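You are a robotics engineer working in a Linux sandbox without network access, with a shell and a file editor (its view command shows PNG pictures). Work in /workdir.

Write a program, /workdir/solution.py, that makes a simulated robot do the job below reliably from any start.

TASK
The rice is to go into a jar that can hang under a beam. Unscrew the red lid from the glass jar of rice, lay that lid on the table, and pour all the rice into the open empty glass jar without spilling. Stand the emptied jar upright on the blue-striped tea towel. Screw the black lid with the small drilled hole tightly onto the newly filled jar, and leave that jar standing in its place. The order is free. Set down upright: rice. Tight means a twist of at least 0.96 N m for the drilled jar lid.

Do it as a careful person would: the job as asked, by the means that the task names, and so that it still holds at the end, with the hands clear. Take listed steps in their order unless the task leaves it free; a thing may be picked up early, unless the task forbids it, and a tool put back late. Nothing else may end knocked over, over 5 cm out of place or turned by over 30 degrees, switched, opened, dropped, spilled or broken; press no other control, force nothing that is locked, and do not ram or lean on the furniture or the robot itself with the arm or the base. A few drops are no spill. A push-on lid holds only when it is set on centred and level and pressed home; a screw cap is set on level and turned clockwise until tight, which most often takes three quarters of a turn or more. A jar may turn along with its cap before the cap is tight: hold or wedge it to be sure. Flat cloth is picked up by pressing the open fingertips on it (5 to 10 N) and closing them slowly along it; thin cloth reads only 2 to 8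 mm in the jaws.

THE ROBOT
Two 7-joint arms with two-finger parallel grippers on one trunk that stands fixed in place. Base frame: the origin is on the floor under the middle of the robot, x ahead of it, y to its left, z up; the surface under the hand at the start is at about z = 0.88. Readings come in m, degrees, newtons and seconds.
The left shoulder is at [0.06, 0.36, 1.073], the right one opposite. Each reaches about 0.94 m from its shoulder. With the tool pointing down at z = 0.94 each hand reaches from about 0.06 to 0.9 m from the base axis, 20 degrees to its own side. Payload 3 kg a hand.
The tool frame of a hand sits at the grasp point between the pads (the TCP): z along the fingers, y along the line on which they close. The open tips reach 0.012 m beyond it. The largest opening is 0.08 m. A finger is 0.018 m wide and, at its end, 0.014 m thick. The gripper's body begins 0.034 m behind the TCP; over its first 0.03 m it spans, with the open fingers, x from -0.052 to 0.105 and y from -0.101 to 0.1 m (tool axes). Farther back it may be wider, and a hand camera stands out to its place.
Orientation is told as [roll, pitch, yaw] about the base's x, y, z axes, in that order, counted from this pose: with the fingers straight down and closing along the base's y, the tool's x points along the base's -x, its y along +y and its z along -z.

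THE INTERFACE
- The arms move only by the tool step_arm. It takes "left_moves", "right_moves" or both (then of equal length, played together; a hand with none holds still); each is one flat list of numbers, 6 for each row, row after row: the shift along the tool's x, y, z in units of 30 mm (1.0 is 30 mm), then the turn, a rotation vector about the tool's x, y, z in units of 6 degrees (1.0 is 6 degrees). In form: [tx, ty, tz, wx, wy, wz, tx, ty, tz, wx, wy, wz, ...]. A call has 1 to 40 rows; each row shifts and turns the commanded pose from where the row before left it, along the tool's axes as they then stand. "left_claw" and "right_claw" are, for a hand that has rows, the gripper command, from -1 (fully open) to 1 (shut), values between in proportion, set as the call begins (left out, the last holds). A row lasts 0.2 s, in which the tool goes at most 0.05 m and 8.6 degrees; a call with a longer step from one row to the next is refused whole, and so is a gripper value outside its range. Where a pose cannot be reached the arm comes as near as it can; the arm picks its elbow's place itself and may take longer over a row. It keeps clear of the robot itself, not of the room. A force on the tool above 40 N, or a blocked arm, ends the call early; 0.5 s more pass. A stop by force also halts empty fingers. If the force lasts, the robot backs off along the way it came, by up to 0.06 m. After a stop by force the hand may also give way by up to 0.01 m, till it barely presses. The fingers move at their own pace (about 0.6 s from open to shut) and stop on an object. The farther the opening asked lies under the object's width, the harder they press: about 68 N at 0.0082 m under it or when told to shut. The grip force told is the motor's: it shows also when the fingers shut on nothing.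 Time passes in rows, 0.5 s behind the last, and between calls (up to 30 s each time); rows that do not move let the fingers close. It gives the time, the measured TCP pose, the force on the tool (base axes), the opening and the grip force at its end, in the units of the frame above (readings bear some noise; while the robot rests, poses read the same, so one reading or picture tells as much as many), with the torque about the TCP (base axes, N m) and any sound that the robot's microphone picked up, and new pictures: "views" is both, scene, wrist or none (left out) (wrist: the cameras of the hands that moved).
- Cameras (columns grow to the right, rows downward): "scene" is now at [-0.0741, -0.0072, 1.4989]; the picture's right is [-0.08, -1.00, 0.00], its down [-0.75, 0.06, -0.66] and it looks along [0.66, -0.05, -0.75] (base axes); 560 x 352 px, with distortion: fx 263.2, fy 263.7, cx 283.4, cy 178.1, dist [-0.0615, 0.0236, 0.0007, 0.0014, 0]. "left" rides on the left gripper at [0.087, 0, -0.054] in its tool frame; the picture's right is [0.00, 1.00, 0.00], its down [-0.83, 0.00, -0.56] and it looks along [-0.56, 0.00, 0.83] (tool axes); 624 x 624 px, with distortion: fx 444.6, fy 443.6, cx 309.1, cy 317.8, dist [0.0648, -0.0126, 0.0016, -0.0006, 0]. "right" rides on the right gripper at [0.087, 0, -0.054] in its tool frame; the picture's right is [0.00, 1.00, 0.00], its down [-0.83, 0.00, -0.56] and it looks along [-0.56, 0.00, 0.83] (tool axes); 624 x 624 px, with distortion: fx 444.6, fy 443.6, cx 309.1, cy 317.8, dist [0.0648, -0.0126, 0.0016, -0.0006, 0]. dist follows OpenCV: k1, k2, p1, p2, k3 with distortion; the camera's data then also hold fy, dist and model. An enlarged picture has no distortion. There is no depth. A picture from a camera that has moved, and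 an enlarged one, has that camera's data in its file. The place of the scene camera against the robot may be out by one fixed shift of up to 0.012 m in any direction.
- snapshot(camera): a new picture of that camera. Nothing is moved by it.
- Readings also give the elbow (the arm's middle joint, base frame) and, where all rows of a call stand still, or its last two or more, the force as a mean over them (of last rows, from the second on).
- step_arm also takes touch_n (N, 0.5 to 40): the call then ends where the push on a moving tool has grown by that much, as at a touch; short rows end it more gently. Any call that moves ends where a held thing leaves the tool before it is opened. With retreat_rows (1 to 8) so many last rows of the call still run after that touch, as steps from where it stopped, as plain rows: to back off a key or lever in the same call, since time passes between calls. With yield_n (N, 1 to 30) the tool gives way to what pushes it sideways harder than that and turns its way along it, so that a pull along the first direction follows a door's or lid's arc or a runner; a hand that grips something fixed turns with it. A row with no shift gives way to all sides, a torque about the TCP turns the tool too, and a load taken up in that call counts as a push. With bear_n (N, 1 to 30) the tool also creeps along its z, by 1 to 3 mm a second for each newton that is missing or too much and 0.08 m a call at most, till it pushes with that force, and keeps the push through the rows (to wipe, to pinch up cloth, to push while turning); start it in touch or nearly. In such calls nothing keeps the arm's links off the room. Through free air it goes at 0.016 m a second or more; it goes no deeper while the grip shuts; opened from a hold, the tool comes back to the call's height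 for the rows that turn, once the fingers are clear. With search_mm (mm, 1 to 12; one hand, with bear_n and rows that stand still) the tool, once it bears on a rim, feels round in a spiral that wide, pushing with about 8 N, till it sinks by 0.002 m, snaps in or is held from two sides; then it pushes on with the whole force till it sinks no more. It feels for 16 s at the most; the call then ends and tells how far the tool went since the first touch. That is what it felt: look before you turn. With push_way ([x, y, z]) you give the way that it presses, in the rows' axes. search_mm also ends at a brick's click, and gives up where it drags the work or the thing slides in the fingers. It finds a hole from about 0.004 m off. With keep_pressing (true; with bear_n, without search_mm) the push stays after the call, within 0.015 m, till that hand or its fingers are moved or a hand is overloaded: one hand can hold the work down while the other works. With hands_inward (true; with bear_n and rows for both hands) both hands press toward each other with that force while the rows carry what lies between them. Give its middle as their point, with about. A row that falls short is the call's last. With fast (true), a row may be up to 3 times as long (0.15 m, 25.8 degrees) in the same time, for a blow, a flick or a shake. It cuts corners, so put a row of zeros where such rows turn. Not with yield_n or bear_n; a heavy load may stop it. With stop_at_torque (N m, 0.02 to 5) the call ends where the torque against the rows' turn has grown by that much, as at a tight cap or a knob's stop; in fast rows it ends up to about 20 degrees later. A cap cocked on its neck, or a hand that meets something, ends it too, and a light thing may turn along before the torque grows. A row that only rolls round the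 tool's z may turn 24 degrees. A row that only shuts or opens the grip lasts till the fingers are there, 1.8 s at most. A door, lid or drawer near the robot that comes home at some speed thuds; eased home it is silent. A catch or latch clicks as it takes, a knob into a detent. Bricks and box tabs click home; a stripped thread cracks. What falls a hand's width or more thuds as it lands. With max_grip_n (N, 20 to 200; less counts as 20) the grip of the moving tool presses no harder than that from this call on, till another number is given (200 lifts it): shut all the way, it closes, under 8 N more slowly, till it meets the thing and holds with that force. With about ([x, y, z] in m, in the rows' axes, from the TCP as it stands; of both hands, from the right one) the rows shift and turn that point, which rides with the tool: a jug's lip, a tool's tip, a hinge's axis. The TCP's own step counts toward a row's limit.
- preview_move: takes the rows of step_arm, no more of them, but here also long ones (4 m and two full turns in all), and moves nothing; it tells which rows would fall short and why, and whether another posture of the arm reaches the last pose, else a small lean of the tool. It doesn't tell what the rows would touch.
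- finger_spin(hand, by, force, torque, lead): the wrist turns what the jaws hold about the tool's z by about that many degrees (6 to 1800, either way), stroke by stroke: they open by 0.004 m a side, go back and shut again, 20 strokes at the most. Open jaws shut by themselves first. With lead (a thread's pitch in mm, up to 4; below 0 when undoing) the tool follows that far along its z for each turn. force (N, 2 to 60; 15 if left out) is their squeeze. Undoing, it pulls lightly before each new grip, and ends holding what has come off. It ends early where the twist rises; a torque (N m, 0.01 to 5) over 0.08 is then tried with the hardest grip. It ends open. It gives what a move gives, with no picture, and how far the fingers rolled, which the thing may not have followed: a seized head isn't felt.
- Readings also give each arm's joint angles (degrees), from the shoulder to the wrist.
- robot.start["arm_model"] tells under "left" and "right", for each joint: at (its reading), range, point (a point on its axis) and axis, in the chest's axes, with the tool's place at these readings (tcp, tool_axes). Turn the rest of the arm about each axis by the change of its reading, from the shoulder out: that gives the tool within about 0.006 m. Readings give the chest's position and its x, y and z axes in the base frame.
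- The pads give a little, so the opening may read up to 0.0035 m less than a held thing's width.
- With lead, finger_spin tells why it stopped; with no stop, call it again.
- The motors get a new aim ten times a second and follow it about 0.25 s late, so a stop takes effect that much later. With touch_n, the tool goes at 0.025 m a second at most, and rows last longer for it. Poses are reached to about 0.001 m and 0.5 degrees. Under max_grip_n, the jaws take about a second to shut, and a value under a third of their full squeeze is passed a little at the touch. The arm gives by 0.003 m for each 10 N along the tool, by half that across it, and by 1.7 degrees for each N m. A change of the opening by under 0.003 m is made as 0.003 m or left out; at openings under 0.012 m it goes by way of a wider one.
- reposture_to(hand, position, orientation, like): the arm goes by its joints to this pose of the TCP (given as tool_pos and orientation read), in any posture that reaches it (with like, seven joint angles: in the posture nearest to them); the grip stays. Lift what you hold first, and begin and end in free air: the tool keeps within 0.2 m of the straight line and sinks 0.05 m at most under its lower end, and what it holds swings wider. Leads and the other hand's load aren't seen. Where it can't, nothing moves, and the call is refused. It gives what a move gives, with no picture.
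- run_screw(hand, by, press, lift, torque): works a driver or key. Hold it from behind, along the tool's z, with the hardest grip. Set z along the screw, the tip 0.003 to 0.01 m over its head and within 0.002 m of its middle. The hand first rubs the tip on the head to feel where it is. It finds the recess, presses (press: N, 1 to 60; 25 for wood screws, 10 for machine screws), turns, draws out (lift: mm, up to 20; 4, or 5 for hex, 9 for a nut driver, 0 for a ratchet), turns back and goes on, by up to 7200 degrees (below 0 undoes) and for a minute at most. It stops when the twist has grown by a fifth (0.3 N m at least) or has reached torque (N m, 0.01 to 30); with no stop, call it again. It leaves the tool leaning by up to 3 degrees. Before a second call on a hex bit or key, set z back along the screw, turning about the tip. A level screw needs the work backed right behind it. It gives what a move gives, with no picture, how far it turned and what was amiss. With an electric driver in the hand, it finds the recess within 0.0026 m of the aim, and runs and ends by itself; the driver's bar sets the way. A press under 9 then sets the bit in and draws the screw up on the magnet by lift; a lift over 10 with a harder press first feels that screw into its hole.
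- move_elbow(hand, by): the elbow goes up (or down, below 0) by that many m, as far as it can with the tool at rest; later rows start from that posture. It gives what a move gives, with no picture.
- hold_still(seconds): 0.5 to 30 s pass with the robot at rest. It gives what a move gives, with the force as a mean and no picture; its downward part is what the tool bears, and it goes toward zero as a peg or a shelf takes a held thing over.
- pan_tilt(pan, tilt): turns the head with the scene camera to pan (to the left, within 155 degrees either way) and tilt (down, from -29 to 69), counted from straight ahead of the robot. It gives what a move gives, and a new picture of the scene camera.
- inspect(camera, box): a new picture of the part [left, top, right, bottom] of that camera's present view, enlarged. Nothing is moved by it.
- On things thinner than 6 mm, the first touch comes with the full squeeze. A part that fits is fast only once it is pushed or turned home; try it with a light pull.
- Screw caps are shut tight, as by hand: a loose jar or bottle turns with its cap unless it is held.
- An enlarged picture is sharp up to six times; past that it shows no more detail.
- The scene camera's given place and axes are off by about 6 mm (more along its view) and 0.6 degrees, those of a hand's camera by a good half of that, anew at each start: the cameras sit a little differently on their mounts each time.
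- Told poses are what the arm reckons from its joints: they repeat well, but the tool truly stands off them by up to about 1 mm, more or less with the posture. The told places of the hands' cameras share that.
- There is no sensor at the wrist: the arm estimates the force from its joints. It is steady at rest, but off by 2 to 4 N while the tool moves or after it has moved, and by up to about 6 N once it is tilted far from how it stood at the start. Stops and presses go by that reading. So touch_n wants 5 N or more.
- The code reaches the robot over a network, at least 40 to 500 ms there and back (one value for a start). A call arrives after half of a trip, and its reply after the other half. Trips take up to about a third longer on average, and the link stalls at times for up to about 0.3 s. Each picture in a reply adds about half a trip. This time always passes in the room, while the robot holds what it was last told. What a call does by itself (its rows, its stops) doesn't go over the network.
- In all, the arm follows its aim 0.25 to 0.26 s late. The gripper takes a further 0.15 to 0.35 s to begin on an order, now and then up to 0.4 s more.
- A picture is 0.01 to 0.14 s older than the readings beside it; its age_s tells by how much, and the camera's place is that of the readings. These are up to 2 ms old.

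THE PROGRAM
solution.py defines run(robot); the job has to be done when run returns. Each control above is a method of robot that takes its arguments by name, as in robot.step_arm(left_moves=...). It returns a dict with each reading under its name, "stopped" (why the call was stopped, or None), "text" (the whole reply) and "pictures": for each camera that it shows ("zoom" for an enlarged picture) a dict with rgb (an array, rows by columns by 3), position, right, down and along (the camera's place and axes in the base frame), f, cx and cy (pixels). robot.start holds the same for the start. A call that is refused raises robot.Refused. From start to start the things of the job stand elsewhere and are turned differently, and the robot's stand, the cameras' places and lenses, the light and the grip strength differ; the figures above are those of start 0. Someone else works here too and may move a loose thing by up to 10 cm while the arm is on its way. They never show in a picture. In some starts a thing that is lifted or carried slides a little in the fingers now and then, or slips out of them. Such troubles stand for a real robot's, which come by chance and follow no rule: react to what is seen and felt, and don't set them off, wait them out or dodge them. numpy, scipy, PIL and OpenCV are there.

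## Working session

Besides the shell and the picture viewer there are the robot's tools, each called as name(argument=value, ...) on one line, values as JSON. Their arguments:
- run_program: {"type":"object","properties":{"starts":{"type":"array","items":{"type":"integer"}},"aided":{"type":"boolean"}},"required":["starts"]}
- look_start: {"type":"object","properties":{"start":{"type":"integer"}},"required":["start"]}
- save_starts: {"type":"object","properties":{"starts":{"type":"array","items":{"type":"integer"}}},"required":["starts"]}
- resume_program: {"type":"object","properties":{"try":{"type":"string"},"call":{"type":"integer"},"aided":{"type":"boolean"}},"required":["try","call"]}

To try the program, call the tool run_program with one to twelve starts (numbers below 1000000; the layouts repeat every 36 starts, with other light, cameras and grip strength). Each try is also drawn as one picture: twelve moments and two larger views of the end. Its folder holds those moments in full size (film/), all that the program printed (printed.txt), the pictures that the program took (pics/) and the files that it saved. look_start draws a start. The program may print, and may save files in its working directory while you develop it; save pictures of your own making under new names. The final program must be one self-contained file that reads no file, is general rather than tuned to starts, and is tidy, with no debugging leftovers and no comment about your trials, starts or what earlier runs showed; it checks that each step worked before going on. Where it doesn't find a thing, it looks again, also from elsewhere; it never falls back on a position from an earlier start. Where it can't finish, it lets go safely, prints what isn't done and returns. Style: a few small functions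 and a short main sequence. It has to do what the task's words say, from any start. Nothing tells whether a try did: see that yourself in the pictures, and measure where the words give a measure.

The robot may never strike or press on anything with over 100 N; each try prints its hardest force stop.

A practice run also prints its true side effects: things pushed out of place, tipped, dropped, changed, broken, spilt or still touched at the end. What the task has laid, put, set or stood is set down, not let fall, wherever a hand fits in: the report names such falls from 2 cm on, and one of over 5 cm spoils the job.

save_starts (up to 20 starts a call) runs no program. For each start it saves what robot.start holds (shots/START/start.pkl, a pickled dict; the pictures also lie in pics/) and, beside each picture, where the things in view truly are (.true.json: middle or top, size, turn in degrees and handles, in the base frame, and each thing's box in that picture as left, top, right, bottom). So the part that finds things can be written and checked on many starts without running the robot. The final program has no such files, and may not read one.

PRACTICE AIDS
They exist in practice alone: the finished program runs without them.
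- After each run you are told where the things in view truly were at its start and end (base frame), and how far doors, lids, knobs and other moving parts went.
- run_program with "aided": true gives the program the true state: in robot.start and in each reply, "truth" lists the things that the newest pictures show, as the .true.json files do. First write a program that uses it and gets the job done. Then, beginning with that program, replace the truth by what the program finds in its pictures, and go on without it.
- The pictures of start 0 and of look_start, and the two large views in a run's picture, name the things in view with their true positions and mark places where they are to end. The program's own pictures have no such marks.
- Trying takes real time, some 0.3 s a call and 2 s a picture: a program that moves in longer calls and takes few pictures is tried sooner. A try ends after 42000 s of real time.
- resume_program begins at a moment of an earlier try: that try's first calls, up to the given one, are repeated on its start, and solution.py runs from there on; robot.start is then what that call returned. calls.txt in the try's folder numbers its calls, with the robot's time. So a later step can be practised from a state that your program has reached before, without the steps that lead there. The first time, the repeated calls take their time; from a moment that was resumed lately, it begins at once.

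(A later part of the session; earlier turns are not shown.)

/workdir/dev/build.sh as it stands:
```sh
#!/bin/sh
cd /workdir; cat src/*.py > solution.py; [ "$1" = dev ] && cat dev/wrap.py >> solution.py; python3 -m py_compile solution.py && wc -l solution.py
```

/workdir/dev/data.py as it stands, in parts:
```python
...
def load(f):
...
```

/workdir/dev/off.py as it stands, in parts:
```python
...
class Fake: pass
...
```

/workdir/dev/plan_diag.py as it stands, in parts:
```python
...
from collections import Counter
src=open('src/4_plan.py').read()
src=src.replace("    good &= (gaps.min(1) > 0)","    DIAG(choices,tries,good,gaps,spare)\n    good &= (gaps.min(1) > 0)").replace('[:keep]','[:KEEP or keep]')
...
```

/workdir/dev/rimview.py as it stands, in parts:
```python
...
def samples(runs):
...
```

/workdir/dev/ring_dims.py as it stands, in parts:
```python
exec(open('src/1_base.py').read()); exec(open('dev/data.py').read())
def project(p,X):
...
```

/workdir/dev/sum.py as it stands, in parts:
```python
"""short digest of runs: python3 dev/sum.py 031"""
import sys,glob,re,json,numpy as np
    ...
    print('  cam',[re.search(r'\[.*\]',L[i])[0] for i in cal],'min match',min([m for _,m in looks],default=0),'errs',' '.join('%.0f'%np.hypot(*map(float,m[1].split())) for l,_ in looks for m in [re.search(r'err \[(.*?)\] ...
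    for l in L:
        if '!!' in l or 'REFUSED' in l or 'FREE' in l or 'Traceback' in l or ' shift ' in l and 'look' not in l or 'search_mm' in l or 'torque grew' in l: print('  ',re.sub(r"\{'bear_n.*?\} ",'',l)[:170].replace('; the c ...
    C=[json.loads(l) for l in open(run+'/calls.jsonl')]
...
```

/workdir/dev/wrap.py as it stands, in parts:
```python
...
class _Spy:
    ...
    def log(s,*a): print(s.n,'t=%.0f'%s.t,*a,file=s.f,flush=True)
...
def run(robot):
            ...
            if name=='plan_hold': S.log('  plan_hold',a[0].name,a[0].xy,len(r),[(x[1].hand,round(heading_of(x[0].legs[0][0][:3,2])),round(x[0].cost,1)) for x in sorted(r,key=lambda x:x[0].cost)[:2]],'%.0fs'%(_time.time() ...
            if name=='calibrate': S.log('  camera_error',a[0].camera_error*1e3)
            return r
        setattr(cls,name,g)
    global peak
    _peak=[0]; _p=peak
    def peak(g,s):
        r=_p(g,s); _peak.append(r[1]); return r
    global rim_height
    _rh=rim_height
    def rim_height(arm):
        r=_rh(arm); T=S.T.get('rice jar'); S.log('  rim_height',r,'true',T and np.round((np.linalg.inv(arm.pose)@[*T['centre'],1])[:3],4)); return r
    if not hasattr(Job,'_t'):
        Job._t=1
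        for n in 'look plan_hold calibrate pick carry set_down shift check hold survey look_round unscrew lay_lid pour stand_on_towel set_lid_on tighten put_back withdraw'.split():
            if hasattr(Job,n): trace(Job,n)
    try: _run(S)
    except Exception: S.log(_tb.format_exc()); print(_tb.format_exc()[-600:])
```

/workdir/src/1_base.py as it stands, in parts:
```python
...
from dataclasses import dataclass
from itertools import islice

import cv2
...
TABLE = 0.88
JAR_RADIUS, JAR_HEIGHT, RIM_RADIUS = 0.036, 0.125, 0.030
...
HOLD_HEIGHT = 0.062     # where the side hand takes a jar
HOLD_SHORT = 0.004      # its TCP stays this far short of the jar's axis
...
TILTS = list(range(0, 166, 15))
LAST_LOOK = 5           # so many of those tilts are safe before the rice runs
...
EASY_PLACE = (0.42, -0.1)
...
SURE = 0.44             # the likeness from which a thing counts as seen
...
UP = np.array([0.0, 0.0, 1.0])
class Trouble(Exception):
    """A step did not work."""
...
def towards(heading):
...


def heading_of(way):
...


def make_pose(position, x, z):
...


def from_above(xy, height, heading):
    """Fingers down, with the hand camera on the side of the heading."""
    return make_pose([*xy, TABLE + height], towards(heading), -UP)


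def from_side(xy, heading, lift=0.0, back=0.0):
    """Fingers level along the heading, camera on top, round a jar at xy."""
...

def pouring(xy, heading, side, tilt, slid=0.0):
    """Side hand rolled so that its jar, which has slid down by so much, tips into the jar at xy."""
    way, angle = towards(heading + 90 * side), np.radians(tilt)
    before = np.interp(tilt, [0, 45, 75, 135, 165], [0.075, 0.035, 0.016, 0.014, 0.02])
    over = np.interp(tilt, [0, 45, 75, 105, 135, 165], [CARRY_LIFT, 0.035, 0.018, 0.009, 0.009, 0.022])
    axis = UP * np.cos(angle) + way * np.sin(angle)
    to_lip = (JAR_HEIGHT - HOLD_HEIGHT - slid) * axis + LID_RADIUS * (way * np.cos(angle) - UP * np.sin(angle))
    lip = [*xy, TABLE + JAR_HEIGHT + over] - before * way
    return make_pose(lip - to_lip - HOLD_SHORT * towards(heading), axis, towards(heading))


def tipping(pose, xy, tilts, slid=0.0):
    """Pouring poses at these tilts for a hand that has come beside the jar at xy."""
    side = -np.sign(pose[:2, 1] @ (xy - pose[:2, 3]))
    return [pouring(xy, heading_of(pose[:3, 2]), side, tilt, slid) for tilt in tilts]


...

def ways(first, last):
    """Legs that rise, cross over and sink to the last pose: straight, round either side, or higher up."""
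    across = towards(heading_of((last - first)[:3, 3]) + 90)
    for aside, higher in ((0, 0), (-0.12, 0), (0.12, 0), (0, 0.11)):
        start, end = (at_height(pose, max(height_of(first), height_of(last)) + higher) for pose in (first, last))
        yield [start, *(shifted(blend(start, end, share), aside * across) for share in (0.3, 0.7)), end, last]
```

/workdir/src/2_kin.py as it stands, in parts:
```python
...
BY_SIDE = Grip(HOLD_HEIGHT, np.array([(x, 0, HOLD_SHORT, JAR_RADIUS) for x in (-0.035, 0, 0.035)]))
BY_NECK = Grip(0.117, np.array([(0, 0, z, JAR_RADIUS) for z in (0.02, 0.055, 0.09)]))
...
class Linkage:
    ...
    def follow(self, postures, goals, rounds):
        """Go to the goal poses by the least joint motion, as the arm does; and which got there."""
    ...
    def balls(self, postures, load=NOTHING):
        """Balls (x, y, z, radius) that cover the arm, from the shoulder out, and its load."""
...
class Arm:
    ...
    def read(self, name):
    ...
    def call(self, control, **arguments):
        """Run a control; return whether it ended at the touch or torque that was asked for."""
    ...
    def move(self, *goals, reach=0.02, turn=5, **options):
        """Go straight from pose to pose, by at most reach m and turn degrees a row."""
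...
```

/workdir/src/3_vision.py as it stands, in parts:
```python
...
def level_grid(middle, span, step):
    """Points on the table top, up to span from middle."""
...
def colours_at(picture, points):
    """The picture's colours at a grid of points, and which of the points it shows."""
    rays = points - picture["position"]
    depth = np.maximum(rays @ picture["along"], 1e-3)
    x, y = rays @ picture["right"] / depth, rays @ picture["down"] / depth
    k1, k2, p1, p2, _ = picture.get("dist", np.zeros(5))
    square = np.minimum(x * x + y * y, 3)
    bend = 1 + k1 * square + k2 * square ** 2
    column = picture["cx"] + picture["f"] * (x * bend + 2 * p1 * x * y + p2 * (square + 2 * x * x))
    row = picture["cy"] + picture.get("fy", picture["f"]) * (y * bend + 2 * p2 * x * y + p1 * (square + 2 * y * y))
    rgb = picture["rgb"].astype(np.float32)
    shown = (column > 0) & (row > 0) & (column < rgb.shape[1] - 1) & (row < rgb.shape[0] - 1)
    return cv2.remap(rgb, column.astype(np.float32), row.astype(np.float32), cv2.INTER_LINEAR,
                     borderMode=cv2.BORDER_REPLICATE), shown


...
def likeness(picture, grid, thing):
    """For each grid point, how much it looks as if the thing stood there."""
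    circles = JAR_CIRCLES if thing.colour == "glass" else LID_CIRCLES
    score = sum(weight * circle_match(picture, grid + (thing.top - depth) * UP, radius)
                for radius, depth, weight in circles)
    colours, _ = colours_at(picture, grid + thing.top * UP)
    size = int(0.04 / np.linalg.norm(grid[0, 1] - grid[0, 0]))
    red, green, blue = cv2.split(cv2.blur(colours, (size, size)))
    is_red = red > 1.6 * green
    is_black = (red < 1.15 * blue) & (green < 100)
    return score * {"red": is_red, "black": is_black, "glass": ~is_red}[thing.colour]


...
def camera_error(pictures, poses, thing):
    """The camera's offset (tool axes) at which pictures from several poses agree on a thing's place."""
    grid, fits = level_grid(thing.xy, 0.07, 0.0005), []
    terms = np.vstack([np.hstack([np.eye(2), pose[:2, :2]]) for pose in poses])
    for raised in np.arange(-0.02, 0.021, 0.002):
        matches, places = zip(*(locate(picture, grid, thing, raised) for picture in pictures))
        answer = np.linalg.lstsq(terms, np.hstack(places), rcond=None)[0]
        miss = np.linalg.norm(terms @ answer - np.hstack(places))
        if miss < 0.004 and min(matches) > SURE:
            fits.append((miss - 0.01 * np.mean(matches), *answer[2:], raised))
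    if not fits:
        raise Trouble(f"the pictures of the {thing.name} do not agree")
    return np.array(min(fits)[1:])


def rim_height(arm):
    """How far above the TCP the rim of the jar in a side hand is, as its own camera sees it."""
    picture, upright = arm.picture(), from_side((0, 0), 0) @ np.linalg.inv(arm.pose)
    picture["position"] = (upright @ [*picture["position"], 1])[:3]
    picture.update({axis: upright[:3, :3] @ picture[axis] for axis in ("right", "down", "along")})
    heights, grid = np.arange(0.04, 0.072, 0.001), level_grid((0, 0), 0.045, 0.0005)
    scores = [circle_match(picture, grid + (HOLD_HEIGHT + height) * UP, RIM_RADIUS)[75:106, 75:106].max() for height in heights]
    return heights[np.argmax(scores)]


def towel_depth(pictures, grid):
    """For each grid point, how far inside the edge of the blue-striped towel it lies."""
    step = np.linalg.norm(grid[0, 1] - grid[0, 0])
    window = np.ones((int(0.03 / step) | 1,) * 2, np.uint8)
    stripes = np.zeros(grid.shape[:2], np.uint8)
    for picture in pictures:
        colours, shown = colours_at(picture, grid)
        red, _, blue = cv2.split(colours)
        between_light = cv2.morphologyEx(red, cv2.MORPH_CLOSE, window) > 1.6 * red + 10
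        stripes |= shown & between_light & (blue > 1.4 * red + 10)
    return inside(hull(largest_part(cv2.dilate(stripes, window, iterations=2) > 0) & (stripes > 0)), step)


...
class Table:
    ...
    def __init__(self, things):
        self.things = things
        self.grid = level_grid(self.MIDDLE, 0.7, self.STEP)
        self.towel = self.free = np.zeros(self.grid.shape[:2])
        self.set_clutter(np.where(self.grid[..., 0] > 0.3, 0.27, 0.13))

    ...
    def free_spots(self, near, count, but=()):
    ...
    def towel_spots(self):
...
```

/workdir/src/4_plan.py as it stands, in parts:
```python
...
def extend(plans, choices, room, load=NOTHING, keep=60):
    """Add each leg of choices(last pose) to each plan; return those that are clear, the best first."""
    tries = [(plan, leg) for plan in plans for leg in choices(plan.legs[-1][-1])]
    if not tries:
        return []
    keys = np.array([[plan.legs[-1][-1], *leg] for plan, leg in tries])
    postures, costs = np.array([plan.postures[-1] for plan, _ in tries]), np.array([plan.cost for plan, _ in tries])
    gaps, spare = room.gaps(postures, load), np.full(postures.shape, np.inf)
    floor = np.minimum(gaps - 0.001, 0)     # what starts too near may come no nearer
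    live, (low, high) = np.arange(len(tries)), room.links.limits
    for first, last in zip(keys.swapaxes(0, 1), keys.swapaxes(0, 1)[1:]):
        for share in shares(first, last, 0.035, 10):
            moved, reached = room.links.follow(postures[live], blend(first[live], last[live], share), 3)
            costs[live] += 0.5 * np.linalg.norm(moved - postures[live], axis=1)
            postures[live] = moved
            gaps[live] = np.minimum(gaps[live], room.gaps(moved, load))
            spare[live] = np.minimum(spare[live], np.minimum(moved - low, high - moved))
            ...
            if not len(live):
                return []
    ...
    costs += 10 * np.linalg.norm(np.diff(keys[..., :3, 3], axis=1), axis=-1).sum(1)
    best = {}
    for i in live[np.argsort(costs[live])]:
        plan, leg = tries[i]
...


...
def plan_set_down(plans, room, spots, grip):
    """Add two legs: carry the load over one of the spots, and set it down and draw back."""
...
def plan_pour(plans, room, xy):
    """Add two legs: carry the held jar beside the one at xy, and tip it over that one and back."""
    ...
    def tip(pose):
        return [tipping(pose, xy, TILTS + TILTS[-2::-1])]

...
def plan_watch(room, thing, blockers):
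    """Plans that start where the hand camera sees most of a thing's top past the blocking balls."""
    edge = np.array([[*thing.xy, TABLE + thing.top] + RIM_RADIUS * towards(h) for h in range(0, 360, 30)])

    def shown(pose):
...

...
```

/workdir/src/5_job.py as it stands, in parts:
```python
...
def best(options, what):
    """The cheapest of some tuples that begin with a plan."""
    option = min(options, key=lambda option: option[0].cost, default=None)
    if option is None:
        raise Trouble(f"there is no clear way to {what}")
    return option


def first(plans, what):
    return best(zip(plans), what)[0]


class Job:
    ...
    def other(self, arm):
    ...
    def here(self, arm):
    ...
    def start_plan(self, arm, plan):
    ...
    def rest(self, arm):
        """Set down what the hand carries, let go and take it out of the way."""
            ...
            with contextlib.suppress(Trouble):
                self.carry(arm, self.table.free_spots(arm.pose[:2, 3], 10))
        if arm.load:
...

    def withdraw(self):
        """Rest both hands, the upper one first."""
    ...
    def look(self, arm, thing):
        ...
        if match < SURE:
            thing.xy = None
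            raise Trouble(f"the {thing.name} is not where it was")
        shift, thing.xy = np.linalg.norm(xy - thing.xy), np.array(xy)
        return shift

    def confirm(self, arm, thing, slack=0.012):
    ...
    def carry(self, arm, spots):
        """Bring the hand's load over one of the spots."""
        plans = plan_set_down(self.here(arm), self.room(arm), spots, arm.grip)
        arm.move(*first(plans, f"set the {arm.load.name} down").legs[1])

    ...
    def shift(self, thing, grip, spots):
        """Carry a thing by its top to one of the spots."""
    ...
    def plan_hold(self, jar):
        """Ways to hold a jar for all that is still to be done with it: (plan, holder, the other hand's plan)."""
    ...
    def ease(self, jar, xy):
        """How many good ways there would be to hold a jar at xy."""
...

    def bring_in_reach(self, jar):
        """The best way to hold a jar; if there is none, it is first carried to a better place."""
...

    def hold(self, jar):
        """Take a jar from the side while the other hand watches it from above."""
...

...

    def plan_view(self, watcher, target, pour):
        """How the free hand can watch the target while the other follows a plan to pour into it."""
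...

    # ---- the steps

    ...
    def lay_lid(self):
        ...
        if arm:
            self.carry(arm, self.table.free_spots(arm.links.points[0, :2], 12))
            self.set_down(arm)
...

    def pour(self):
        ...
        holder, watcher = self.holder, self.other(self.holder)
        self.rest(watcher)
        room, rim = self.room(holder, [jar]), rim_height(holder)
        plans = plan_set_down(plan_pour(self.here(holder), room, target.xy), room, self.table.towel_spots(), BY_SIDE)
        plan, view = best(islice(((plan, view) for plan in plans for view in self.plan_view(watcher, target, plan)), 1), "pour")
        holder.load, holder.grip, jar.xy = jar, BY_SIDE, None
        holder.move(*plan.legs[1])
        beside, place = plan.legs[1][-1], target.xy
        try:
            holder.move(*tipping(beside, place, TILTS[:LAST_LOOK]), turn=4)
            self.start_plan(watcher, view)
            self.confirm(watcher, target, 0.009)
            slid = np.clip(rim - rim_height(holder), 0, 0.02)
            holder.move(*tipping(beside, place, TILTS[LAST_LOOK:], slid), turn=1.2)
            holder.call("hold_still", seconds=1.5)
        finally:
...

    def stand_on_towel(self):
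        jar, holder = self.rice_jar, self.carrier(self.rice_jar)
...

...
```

View /workdir/dev/v.png

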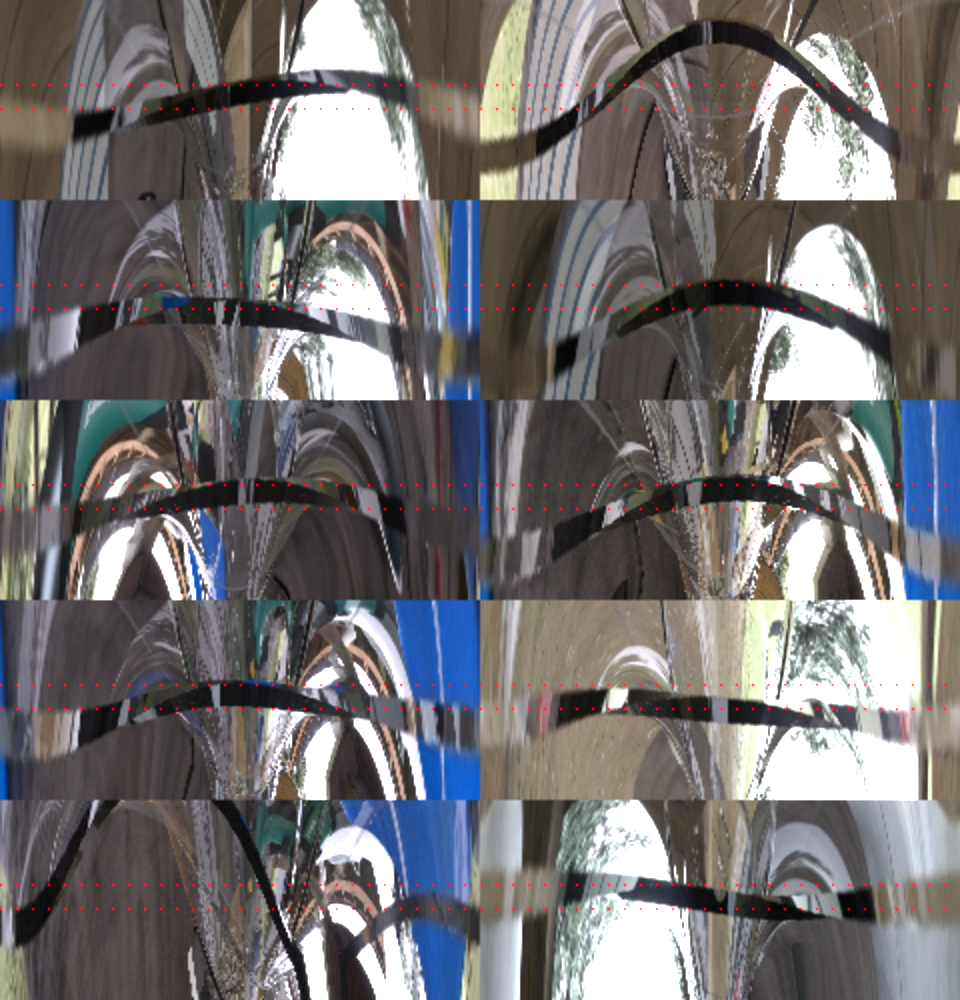

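```bash
cd /workdir; cat > dev/inhand.py <<'E'
exec(open('/workdir/dev/rimview.py').read().split("if __name__=='__main__':\n  out")[0])
def circle_match(picture, grid, radii):
    step = np.linalg.norm(grid[0, 1] - grid[0, 0])
    colours, shown = colours_at(picture, grid)
    light = cv2.GaussianBlur(np.log(colours + 12), (0, 0), 0.8)
    slope = np.gradient(light, axis=0) + 1j * np.gradient(light, axis=1)
    edges = shown * (slope ** 2).sum(2) / ((np.abs(slope) ** 2).sum(2) + 0.04 ** 2)
    reach = int(max(radii) / step) + 3
    row, column = np.mgrid[-reach:reach + 1, -reach:reach + 1]
    band = sum(np.exp(-0.5 * (np.hypot(row, column) - radius / step) ** 2) for radius in radii)
    circle = band / band.sum() * np.exp(2j * np.arctan2(column, row))
    return cv2.filter2D(edges.real, -1, circle.real) + cv2.filter2D(edges.imag, -1, circle.imag)
def fit(picture,pose,step,rs,ss):
    picture={**picture,'rgb':picture['rgb'].astype(np.float32)}
    fits=[]; grid=level_grid((0,0),0.042,step)+JAR_HEIGHT*UP; mid=(np.abs(grid[...,:2])<(.009,.004)).all(2)
    for roll in np.arange(-15,16,rs):
        for slid in np.arange(-.016,.021,ss):
            upright=from_side((0,0),0)@make_pose([slid,0,0],towards(roll),UP)@np.linalg.inv(pose)
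            view={**picture,'position':(upright@[*picture['position'],1])[:3],**{a:upright[:3,:3]@picture[a] for a in('right','down','along')}}
            fits.append((circle_match(view,grid,(.0285,.0308))[mid].max(),roll,slid*1e3))
    return np.array(sorted(fits,reverse=True))
if __name__=='__main__':
  np.set_printoptions(precision=2)
  for name,p,pose,ht,d,roll in samples(sys.argv[1:]):
        o=[]
        for step,rs,ss in((.0007,3,.001),(.001,3,.001),(.001,3,.002)):
            t0=time.time(); F=fit(p,pose,step,rs,ss); far=F[(abs(F[:,1]-F[0,1])>7)|(abs(F[:,2]-F[0,2])>6)][0]; o+=[F[0],'2nd %.2f'%far[0],'%.1fs'%(time.time()-t0)]
        print(name,'%.0f'%ht,'true %.1f'%(-d[0]*1e3),'%.0f'%roll,*o)
E
sed -i 's/rgb = picture\["rgb"\].astype(np.float32)/rgb = np.asarray(picture["rgb"], np.float32)/' src/3_vision.py; python3 dev/inhand.py 030 031
```

```text
030_start41s/153_left 0 true -0.2 -0 [0.54 0.   0.  ] 2nd 0.45 2.1s [0.51 0.   0.  ] 2nd 0.41 1.2s [0.51 0.   0.  ] 2nd 0.40 0.6s
030_start41s/161_left 60 true -0.1 0 [0.66 0.   0.  ] 2nd 0.44 2.0s [0.66 0.   0.  ] 2nd 0.41 1.3s [0.66 0.   0.  ] 2nd 0.40 0.6s
030_start42s/142_left 0 true -0.8 0 [ 0.41  0.   -1.  ] 2nd 0.41 2.0s [ 0.4  0.  -1. ] 2nd 0.37 1.3s [0.4 0.  0. ] 2nd 0.37 0.6s
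030_start42s/150_left 60 true 11.3 -0 [ 0.63  0.   11.  ] 2nd 0.35 2.1s [ 0.62  0.   12.  ] 2nd 0.37 1.3s [ 0.62  0.   12.  ] 2nd 0.37 0.7s
030_start48s/181_left 0 true -0.9 -0 [ 0.52  0.   -3.  ] 2nd 0.43 2.2s [ 0.51  0.   -3.  ] 2nd 0.38 1.3s [ 0.46  0.   -4.  ] 2nd 0.38 0.7s
030_start48s/189_left 60 true -0.5 0 [ 0.46  0.   -2.  ] 2nd 0.37 2.1s [ 0.45  0.   -2.  ] 2nd 0.32 1.3s [ 0.45  0.   -2.  ] 2nd 0.32 0.7s
030_start62s/151_left 0 true -1.5 -0 [ 0.42  0.   14.  ] 2nd 0.41 2.1s [ 0.39  0.   16.  ] 2nd 0.38 1.3s [ 0.39  0.   16.  ] 2nd 0.36 0.6s
030_start62s/159_left 60 true -1.5 -0 [ 0.51  0.   -4.  ] 2nd 0.39 2.0s [ 0.48  0.   -4.  ] 2nd 0.34 1.3s [ 0.48  0.   -4.  ] 2nd 0.34 0.6s
031_start39s/209_left 0 true -0.9 -0 [ 0.46  0.   -1.  ] 2nd 0.36 2.1s [ 0.44  0.   -1.  ] 2nd 0.32 1.3s [0.42 0.   0.  ] 2nd 0.32 0.6s
031_start39s/217_left 60 true -0.5 0 [ 0.43  0.   -1.  ] 2nd 0.38 2.1s [ 0.38  0.   -1.  ] 2nd 0.30 1.3s [0.37 0.   0.  ] 2nd 0.30 0.7s
031_start49s/237_left 0 true -0.6 -0 [ 0.56  0.   -1.  ] 2nd 0.51 2.1s [ 0.55  0.   -1.  ] 2nd 0.47 1.3s [ 0.54 -3.    0.  ] 2nd 0.47 0.7s
031_start49s/245_left 60 true -0.5 -0 [ 0.45  0.   -2.  ] 2nd 0.35 2.1s [ 0.41  0.   -2.  ] 2nd 0.29 1.3s [ 0.41  0.   -2.  ] 2nd 0.28 0.7s
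031_start51s/181_left 0 true -0.8 0 [ 0.55  0.   -1.  ] 2nd 0.40 2.1s [ 0.55  0.   -1.  ] 2nd 0.37 1.3s [ 0.53  0.   -2.  ] 2nd 0.36 0.7s
031_start51s/191_left 60 true -0.6 -0 [ 0.48  0.   -2.  ] 2nd 0.32 2.1s [ 0.44  0.   -2.  ] 2nd 0.33 1.3s [ 0.44  0.   -2.  ] 2nd 0.33 0.7s
031_start54s/321_left 0 true 0.3 1 [ 0.55  0.   -1.  ] 2nd 0.49 2.1s [ 0.56  0.   -1.  ] 2nd 0.44 1.3s [ 0.55  0.   -2.  ] 2nd 0.44 0.6s
031_start54s/328_left 60 true -0.2 0 [ 0.54  0.   -1.  ] 2nd 0.33 2.1s [ 0.54  0.   -2.  ] 2nd 0.28 1.3s [ 0.54  0.   -2.  ] 2nd 0.28 0.6s
031_start65/157_right 0 true -0.9 0 [ 0.66  0.   -1.  ] 2nd 0.41 2.1s [ 0.65  0.   -1.  ] 2nd 0.39 1.3s [ 0.65  0.   -2.  ] 2nd 0.39 0.6s
031_start65s/203_left 0 true -1.3 -0 [ 0.54  0.   -2.  ] 2nd 0.39 2.1s [ 0.54  0.   -3.  ] 2nd 0.40 1.3s [ 0.53  0.   -2.  ] 2nd 0.39 0.6s
031_start65s/213_left 60 true 9.3 -11 [ 0.48  9.   10.  ] 2nd 0.32 2.1s [ 0.46  9.   11.  ] 2nd 0.35 1.3s [ 0.46  9.   10.  ] 2nd 0.35 0.6s
031_start71/152_right 0 true -0.4 -0 [0.59 0.   0.  ] 2nd 0.34 2.1s [ 0.58  0.   -1.  ] 2nd 0.31 1.3s [0.58 0.   0.  ] 2nd 0.31 0.7s
031_start71/163_right 60 true -0.8 0 [0.51 0.   0.  ] 2nd 0.33 2.1s [0.52 0.   0.  ] 2nd 0.30 1.3s [0.52 0.   0.  ] 2nd 0.30 0.6s
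```

```bash
cd /workdir; cat > dev/inhand.py <<'E'
exec(open('/workdir/dev/rimview.py').read().split("if __name__=='__main__':\n  out")[0])
from itertools import product
def fit(picture,pose,K,cap,arc):
    dark=cv2.morphologyEx(np.log(picture['rgb'].mean(2)+12),cv2.MORPH_BLACKHAT,np.ones((K,K)))
    P=np.array(list(product(np.arange(-15,16,1.5),np.arange(-.016,.021,.001))))
    slips=np.array([make_pose([s,0,0],towards(r),UP) for r,s in P])
    a=np.radians(np.linspace(-arc,arc,48)); best=0
    for dy,dz in product((-.001,0,.001),np.arange(-.004,.0061,.001)):
        rim=np.array([0*a+JAR_HEIGHT-HOLD_HEIGHT,dy+.0297*np.sin(a),HOLD_SHORT+dz-.0297*np.cos(a),0*a+1])
        pts=(pose@np.linalg.inv(slips)@rim)[:,:3].swapaxes(1,2)
        c,sh=colours_at({**picture,'rgb':np.minimum(dark/cap,1)},pts); best=np.maximum(best,(c*sh).mean(1))
    F=np.column_stack([best,P*[1,1e3]]); return F[np.argsort(-best)]
if __name__=='__main__':
  np.set_printoptions(precision=2)
  for name,p,pose,ht,d,roll in samples(sys.argv[1:]):
        o=[]
        for K,cap,arc in((25,.5,176),(25,1,176),(25,1,110)):
            t0=time.time(); F=fit(p,pose,K,cap,arc); far=F[(abs(F[:,1]-F[0,1])>7)|(abs(F[:,2]-F[0,2])>6)][0]; o+=[F[0],'2nd %.2f'%far[0]]
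        print(name[4:],'%.0f'%ht,'true %.1f'%(-d[0]*1e3),'%.0f'%roll,*o,'%.1fs'%(time.time()-t0))
E
python3 dev/inhand.py 030 031
```

```text
start41s/153_left 0 true -0.2 -0 [0.75 0.   0.  ] 2nd 0.57 [0.55 0.   0.  ] 2nd 0.37 [0.58 0.   0.  ] 2nd 0.40 0.2s
start41s/161_left 60 true -0.1 0 [ 0.66 -1.5   0.  ] 2nd 0.61 [ 0.58 -1.5   0.  ] 2nd 0.41 [ 0.79 -1.5   0.  ] 2nd 0.54 0.2s
start42s/142_left 0 true -0.8 0 [0.74 0.   0.  ] 2nd 0.58 [ 0.56  1.5  -1.  ] 2nd 0.40 [0.72 0.   0.  ] 2nd 0.50 0.2s
start42s/150_left 60 true 11.3 -0 [ 0.89  0.   11.  ] 2nd 0.63 [ 0.83 -1.5  11.  ] 2nd 0.50 [ 0.96  0.   11.  ] 2nd 0.49 0.2s
start48s/181_left 0 true -0.9 -0 [ 0.8  0.  -3. ] 2nd 0.55 [ 0.64  0.   -3.  ] 2nd 0.38 [ 0.75  0.   -3.  ] 2nd 0.51 0.2s
start48s/189_left 60 true -0.5 0 [ 0.76 -1.5  -2.  ] 2nd 0.70 [ 0.56 -1.5  -2.  ] 2nd 0.52 [ 0.71  0.   -2.  ] 2nd 0.59 0.2s
start62s/151_left 0 true -1.5 -0 [ 0.68  0.   -2.  ] 2nd 0.53 [ 0.54  0.   -2.  ] 2nd 0.36 [ 0.72  0.   -2.  ] 2nd 0.46 0.2s
start62s/159_left 60 true -1.5 -0 [ 0.72  0.   -4.  ] 2nd 0.53 [ 0.6  0.  -4. ] 2nd 0.39 [ 0.8  0.  -3. ] 2nd 0.51 0.2s
start39s/209_left 0 true -0.9 -0 [0.68 0.   0.  ] 2nd 0.57 [0.55 0.   0.  ] 2nd 0.33 [0.79 0.   0.  ] 2nd 0.33 0.2s
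start39s/217_left 60 true -0.5 0 [ 0.81 -4.5   0.  ] 2nd 0.72 [ 0.66  0.   -1.  ] 2nd 0.53 [ 0.8  0.  -1. ] 2nd 0.63 0.2s
start49s/237_left 0 true -0.6 -0 [0.8 1.5 0. ] 2nd 0.67 [ 0.68  0.   -1.  ] 2nd 0.51 [ 0.87  0.   -1.  ] 2nd 0.53 0.2s
start49s/245_left 60 true -0.5 -0 [ 0.82  3.   18.  ] 2nd 0.80 [ 0.66  0.   -2.  ] 2nd 0.57 [ 0.84  0.   -2.  ] 2nd 0.68 0.2s
start51s/181_left 0 true -0.8 0 [ 0.82  1.5  -1.  ] 2nd 0.57 [ 0.69  1.5  -1.  ] 2nd 0.39 [ 0.82  1.5  -1.  ] 2nd 0.45 0.2s
start51s/191_left 60 true -0.6 -0 [ 0.77  0.   -1.  ] 2nd 0.71 [ 0.61  0.   -2.  ] 2nd 0.46 [ 0.78  0.   -2.  ] 2nd 0.61 0.2s
start54s/321_left 0 true 0.3 1 [ 0.72  0.   -1.  ] 2nd 0.64 [ 0.63  0.   -1.  ] 2nd 0.43 [ 0.78  0.   -1.  ] 2nd 0.50 0.2s
start54s/328_left 60 true -0.2 0 [ 0.79  0.   -1.  ] 2nd 0.60 [ 0.67  0.   -1.  ] 2nd 0.44 [ 0.85  1.5  -1.  ] 2nd 0.57 0.2s
start65/157_right 0 true -0.9 0 [ 0.88 -1.5  -1.  ] 2nd 0.60 [ 0.69 -1.5  -1.  ] 2nd 0.42 [ 0.75 -1.5   0.  ] 2nd 0.49 0.2s
start65s/203_left 0 true -1.3 -0 [ 0.87 -1.5  -2.  ] 2nd 0.53 [ 0.71 -1.5  -2.  ] 2nd 0.37 [ 0.8 -1.5 -2. ] 2nd 0.48 0.2s
start65s/213_left 60 true 9.3 -11 [ 0.77  7.5  11.  ] 2nd 0.71 [ 0.67  9.   10.  ] 2nd 0.52 [ 0.73  9.   14.  ] 2nd 0.58 0.2s
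start71/152_right 0 true -0.4 -0 [0.89 0.   0.  ] 2nd 0.53 [0.81 0.   0.  ] 2nd 0.37 [0.87 0.   0.  ] 2nd 0.53 0.1s
start71/163_right 60 true -0.8 0 [0.76 0.   0.  ] 2nd 0.60 [0.64 0.   0.  ] 2nd 0.42 [0.83 0.   0.  ] 2nd 0.58 0.1s
```

```bash
cd /workdir; cp -r src dev/src_v3; python3 - <<'E'
import re
def sub(f,a,b):
    s=open(f).read(); assert s.count(a)==1,(f,a,s.count(a)); open(f,'w').write(s.replace(a,b))
B,K,V,P,J=['src/'+n for n in('1_base.py','2_kin.py','3_vision.py','4_plan.py','5_job.py')]
sub(B,'''def pouring(xy, heading, side, tilt, slid=0.0):
    """Side hand rolled so that its jar, which has slid down by so much, tips into the jar at xy."""''','''def pouring(xy, heading, side, tilt):
    """Side hand rolled so that its jar tips into the jar at xy."""''')
sub(B,'(JAR_HEIGHT - HOLD_HEIGHT - slid)','(JAR_HEIGHT - HOLD_HEIGHT)')
sub(B,'def tipping(pose, xy, tilts, slid=0.0):','def tipping(pose, xy, tilts):')
sub(B,'return [pouring(xy, heading_of(pose[:3, 2]), side, tilt, slid) for tilt in tilts]','return np.array([pouring(xy, heading_of(pose[:3, 2]), side, tilt) for tilt in tilts])')
sub(B,'''def from_above(''','''def rim_points(xy, height, count):
    return np.array([[*xy, TABLE + height] + RIM_RADIUS * towards(360 * i / count) for i in range(count)])


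def from_above(''')
sub(B,'''def ways(first''','''def unlike(poses, pose):
    """How much some poses differ from one; 1 stands for about 0.07 m or 40 degrees."""
    return np.linalg.norm((poses - pose) * [1, 1, 1, 15], axis=(-2, -1))


def ways(first''')
sub(V,'(red < 1.15 * blue) &','(red < 1.15 * blue + 6) &')
sub(V,'min(matches) > SURE','np.mean(matches) > SURE')
s=open(V).read(); a=s.index('def rim_height'); b=s.index('def towel_depth')
s=s[:a]+'''def slip_of(arm, last):
    """How a side hand has to shift and roll to make up for its jar's slipping, by the dark rim in its camera."""
    picture, pose = arm.picture(), arm.pose
    darkness = cv2.morphologyEx(np.log(picture["rgb"].mean(2) + 12), cv2.MORPH_BLACKHAT, np.ones((25, 25)))
    slips = np.array([make_pose([slid, 0, 0], towards(roll), UP)
                      for slid in np.arange(-0.016, 0.021, 0.001) for roll in np.arange(-15, 16, 1.5)])
    frames = pose @ np.linalg.inv(from_side((0, 0), 0) @ slips)
    rims = rim_points((0, 0), JAR_HEIGHT, 48) @ frames[:, :3, :3].swapaxes(1, 2) + frames[:, None, :3, 3]
    scores = [np.prod(colours_at({**picture, "rgb": np.minimum(darkness, 1)}, rims + pose[:3, :3] @ (0, y, z)), 0).mean(1)
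              for y in (-0.001, 0, 0.001) for z in np.arange(-0.006, 0.003, 0.001)]
    return slips[np.argmax(np.max(scores, 0) - 0.3 * unlike(slips, last))]


def shows_rice(picture, xy):
    """Whether the bottom of the jar at xy looks grainy."""
    light = np.log(colours_at(picture, level_grid(xy, 0.02, 0.0005) + 0.015 * UP)[0][..., 1] + 12)
    return np.median(np.abs(cv2.GaussianBlur(light, (0, 0), 1) - cv2.GaussianBlur(light, (0, 0), 5))) > 0.03


'''+s[b:]; open(V,'w').write(s)
sub(V,'''        self.things = things
''','''        self.things = things
        self.blind = []     # hand poses from which a thing was not seen
''')
sub(P,'''    edge = np.array([[*thing.xy, TABLE + thing.top] + RIM_RADIUS * towards(h) for h in range(0, 360, 30)])
''','''    edge = rim_points(thing.xy, thing.top, 12)
''')
sub(P,'''    best = {}
''','''    costs += sum(20 * (unlike(keys, pose).min(1) < 1) for pose in room.table.blind)
    best = {}
''')
sub(P,'return [tipping(pose, xy, TILTS + TILTS[-2::-1])]','return [tipping(pose, xy, TILTS + TILTS[-2::-1])]')
sub(J,'''            thing.xy = None
            raise Trouble(f"the {thing.name} is not where it was")''','''            thing.xy = None
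            self.table.blind.append(arm.pose)
            raise Trouble(f"the {thing.name} is not where it was")''')
sub(J,'''        """Bring the hand's load over one of the spots."""
        plans = plan_set_down(self.here(arm), self.room(arm), spots, arm.grip)
        arm.move(*first(plans, f"set the {arm.load.name} down").legs[1])''','''        """Bring the hand's load over one of the spots, an early one in the list if it can."""
        plans = (plan for i in range(0, len(spots), 8)
                 for plan in plan_set_down(self.here(arm), self.room(arm), spots[i:i + 8], arm.grip))
        arm.move(*first(plans, f"set the {arm.load.name} down").legs[1])''')
sub(J,'''def first(plans, what):
    return best(zip(plans), what)[0]''','''def first(options, what):
    for option in options:
        return option
    raise Trouble(f"there is no clear way to {what}")''')
sub(J,'''    option = min(options, key=lambda option: option[0].cost, default=None)
    if option is None:
        raise Trouble(f"there is no clear way to {what}")
    return option''','''    return first(sorted(options, key=lambda option: option[0].cost), what)''')
sub(J,'self.table.free_spots(arm.pose[:2, 3], 10)','self.table.free_spots(arm.pose[:2, 3], 24)')
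sub(J,'self.table.free_spots(arm.links.points[0, :2], 12)','self.table.free_spots(arm.links.points[0, :2], 40)')
s=open(J).read(); a=s.index('    def bring_in_reach'); b=s.index('    def hold(')
s=s[:a]+'''    def relocate(self, jar):
        """Carry a jar to the free place where it is easiest to hold."""
        if jar is self.new_jar and self.new_jar_place is None:
            self.new_jar_place = jar.xy
        spots = [spot for spot in self.table.free_spots(EASY_PLACE, 8, [jar]) if np.linalg.norm(spot - jar.xy) > 0.03]
        self.shift(jar, BY_NECK, sorted(spots, key=lambda spot: -self.ease(jar, spot))[:1])

    def bring_in_reach(self, jar):
        """The best way to hold a jar; if there is none, it is first carried to a better place."""
        found = self.plan_hold(jar)
        if not found:
            self.relocate(jar)
        return best(found or self.plan_hold(jar), f"hold the {jar.name}")

'''+s[b:]
a=s.index('    def plan_view'); b=s.index('    # ---- the steps')
s=s[:a]+'''    def plan_watched_pours(self, holder):
        """Yield plans to pour from the held jar, each with one for the free hand to watch the second jar."""
        target, room = self.new_jar, self.room(holder, [self.rice_jar])
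        for pour in plan_set_down(plan_pour(self.here(holder), room, target.xy), room, self.table.towel_spots(), BY_SIDE):
            postures = [pour.postures[1][None]]
            for pose in pour.legs[2][:len(TILTS)]:
                postures.append(holder.links.follow(postures[-1], pose[None], 4)[0])
            blockers = holder.links.balls(postures[LAST_LOOK], BY_SIDE.balls)[0]
            for view in plan_watch(self.room(self.other(holder), other_postures=np.vstack(postures)), target, blockers):
                yield pour, view

    def tip(self, holder, view):
        """Empty the held jar into the one beside it, aiming anew at each tilt, and right it again."""
        beside, place, slip = holder.pose, self.new_jar.xy, np.eye(4)
        try:
            holder.move(*tipping(beside, place, TILTS[:LAST_LOOK]), turn=4)
            self.start_plan(self.other(holder), view)
            self.confirm(self.other(holder), self.new_jar, 0.009)
            for stage in range(LAST_LOOK, len(TILTS)):
                slip = slip_of(holder, slip)
                holder.move(*tipping(beside, place, TILTS[stage - 1:stage + 1]) @ slip, turn=1.2)
            holder.call("hold_still", seconds=1.5)
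        finally:
            tilt = np.degrees(np.arccos(holder.pose[2, 0]))
            holder.move(*tipping(beside, place, [at for at in TILTS[:0:-1] if at < tilt] + [0]) @ slip)

'''+s[b:]
a=s.index('        self.rest(watcher)\n'); b=s.index('    def stand_on_towel')
s=s[:a]+'''        self.rest(watcher)
        plan, view = next(self.plan_watched_pours(holder), (None, None))
        if plan is None:
            self.withdraw()
            self.relocate(jar)
            raise Trouble("there was no clear way to pour from that place")
        holder.load, holder.grip, jar.xy = jar, BY_SIDE, None
        holder.move(*plan.legs[1])
        self.tip(holder, view)
        if not shows_rice(watcher.picture(), target.xy):
            self.table.blind.append(watcher.pose)
            raise Trouble("no rice shows in the second jar")

'''+s[b:]
open(J,'w').write(s)
sub(B,'from itertools import islice\n','')
W='dev/wrap.py'; s=open(W).read(); a=s.index('    global rim_height'); b=s.index("    if not hasattr(Job,'_t')")
s=s[:a]+'''    global slip_of
    _rh=slip_of
    def slip_of(arm,last):
        r=_rh(arm,last); T=S.T.get('rice jar'); ht=np.degrees(np.arccos(arm.pose[2,0]))
        S.log('  slip','%.0f,%.1f'%(r[0,3]*1e3,heading_of(r[:3,0])),'at %.0f'%ht,'true',T and '%.0f,%.0f'%(-(np.linalg.inv(arm.pose)@[*T['centre'],1])[0]*1e3,T['tilt']-ht),'w',arm.read('width')); return r
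'''+s[b:]; s=s.replace("'look plan_hold calibrate","'look plan_hold relocate calibrate"); open(W,'w').write(s)
sub('dev/sum.py',"    for l in L:\n","    print('  slips',' '.join(m[1]+'/'+m[2] for l in L for m in [re.search(r'  slip (\\S+) at \\d+ true (\\S+)',l)] if m))\n    for l in L:\n")
E
dev/build.sh dev; python3 -c "import solution"; grep -n "def first" -B6 -A6 src/5_job.py
```

```text
1168 solution.py
2-
3-def best(options, what):
4-    """The cheapest of some tuples that begin with a plan."""
5-    return first(sorted(options, key=lambda option: option[0].cost), what)
6-
7-
8:def first(options, what):
9-    for option in options:
10-        return option
11-    raise Trouble(f"there is no clear way to {what}")
12-
13-
14-class Job:
```

```bash
cd /workdir; sed -i 's/for z in np.arange(-0.006, 0.003, 0.001)\]/for z in np.arange(-4, 7) * 0.001]/' src/3_vision.py; dev/build.sh dev; python3 - <<'E'
exec(open('/workdir/dev/rimview.py').read().split("if __name__=='__main__':\n  out")[0])
for name,p,pose,ht,d,roll in samples(['030','031']):
    a=Fake(); a.picture=lambda:p; a.pose=pose; t=time.time(); s=slip_of(a,np.eye(4)); print('%.0f,%.1f/%.0f,%.0f'%(s[0,3]*1e3,heading_of(s[:3,0]),-d[0]*1e3,roll),end='  ')
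print(time.time()-t)
E
```

```text
1168 solution.py
0,0.0/-0,-0  0,-1.5/-0,0  0,0.0/-1,0  11,0.0/11,-0  -3,-1.5/-1,-0  -2,0.0/-1,0  -2,0.0/-2,-0  -3,0.0/-1,-0  0,0.0/-1,-0  0,0.0/-0,0  0,0.0/-1,-0  -2,0.0/-1,-0  -1,0.0/-1,0  -1,0.0/-1,-0  -1,0.0/0,1  -1,0.0/-0,0  -1,0.0/-1,0  -2,0.0/-1,-0  11,9.0/9,-11  0,0.0/-0,-0  0,0.0/-1,0  0.15016555786132812
```

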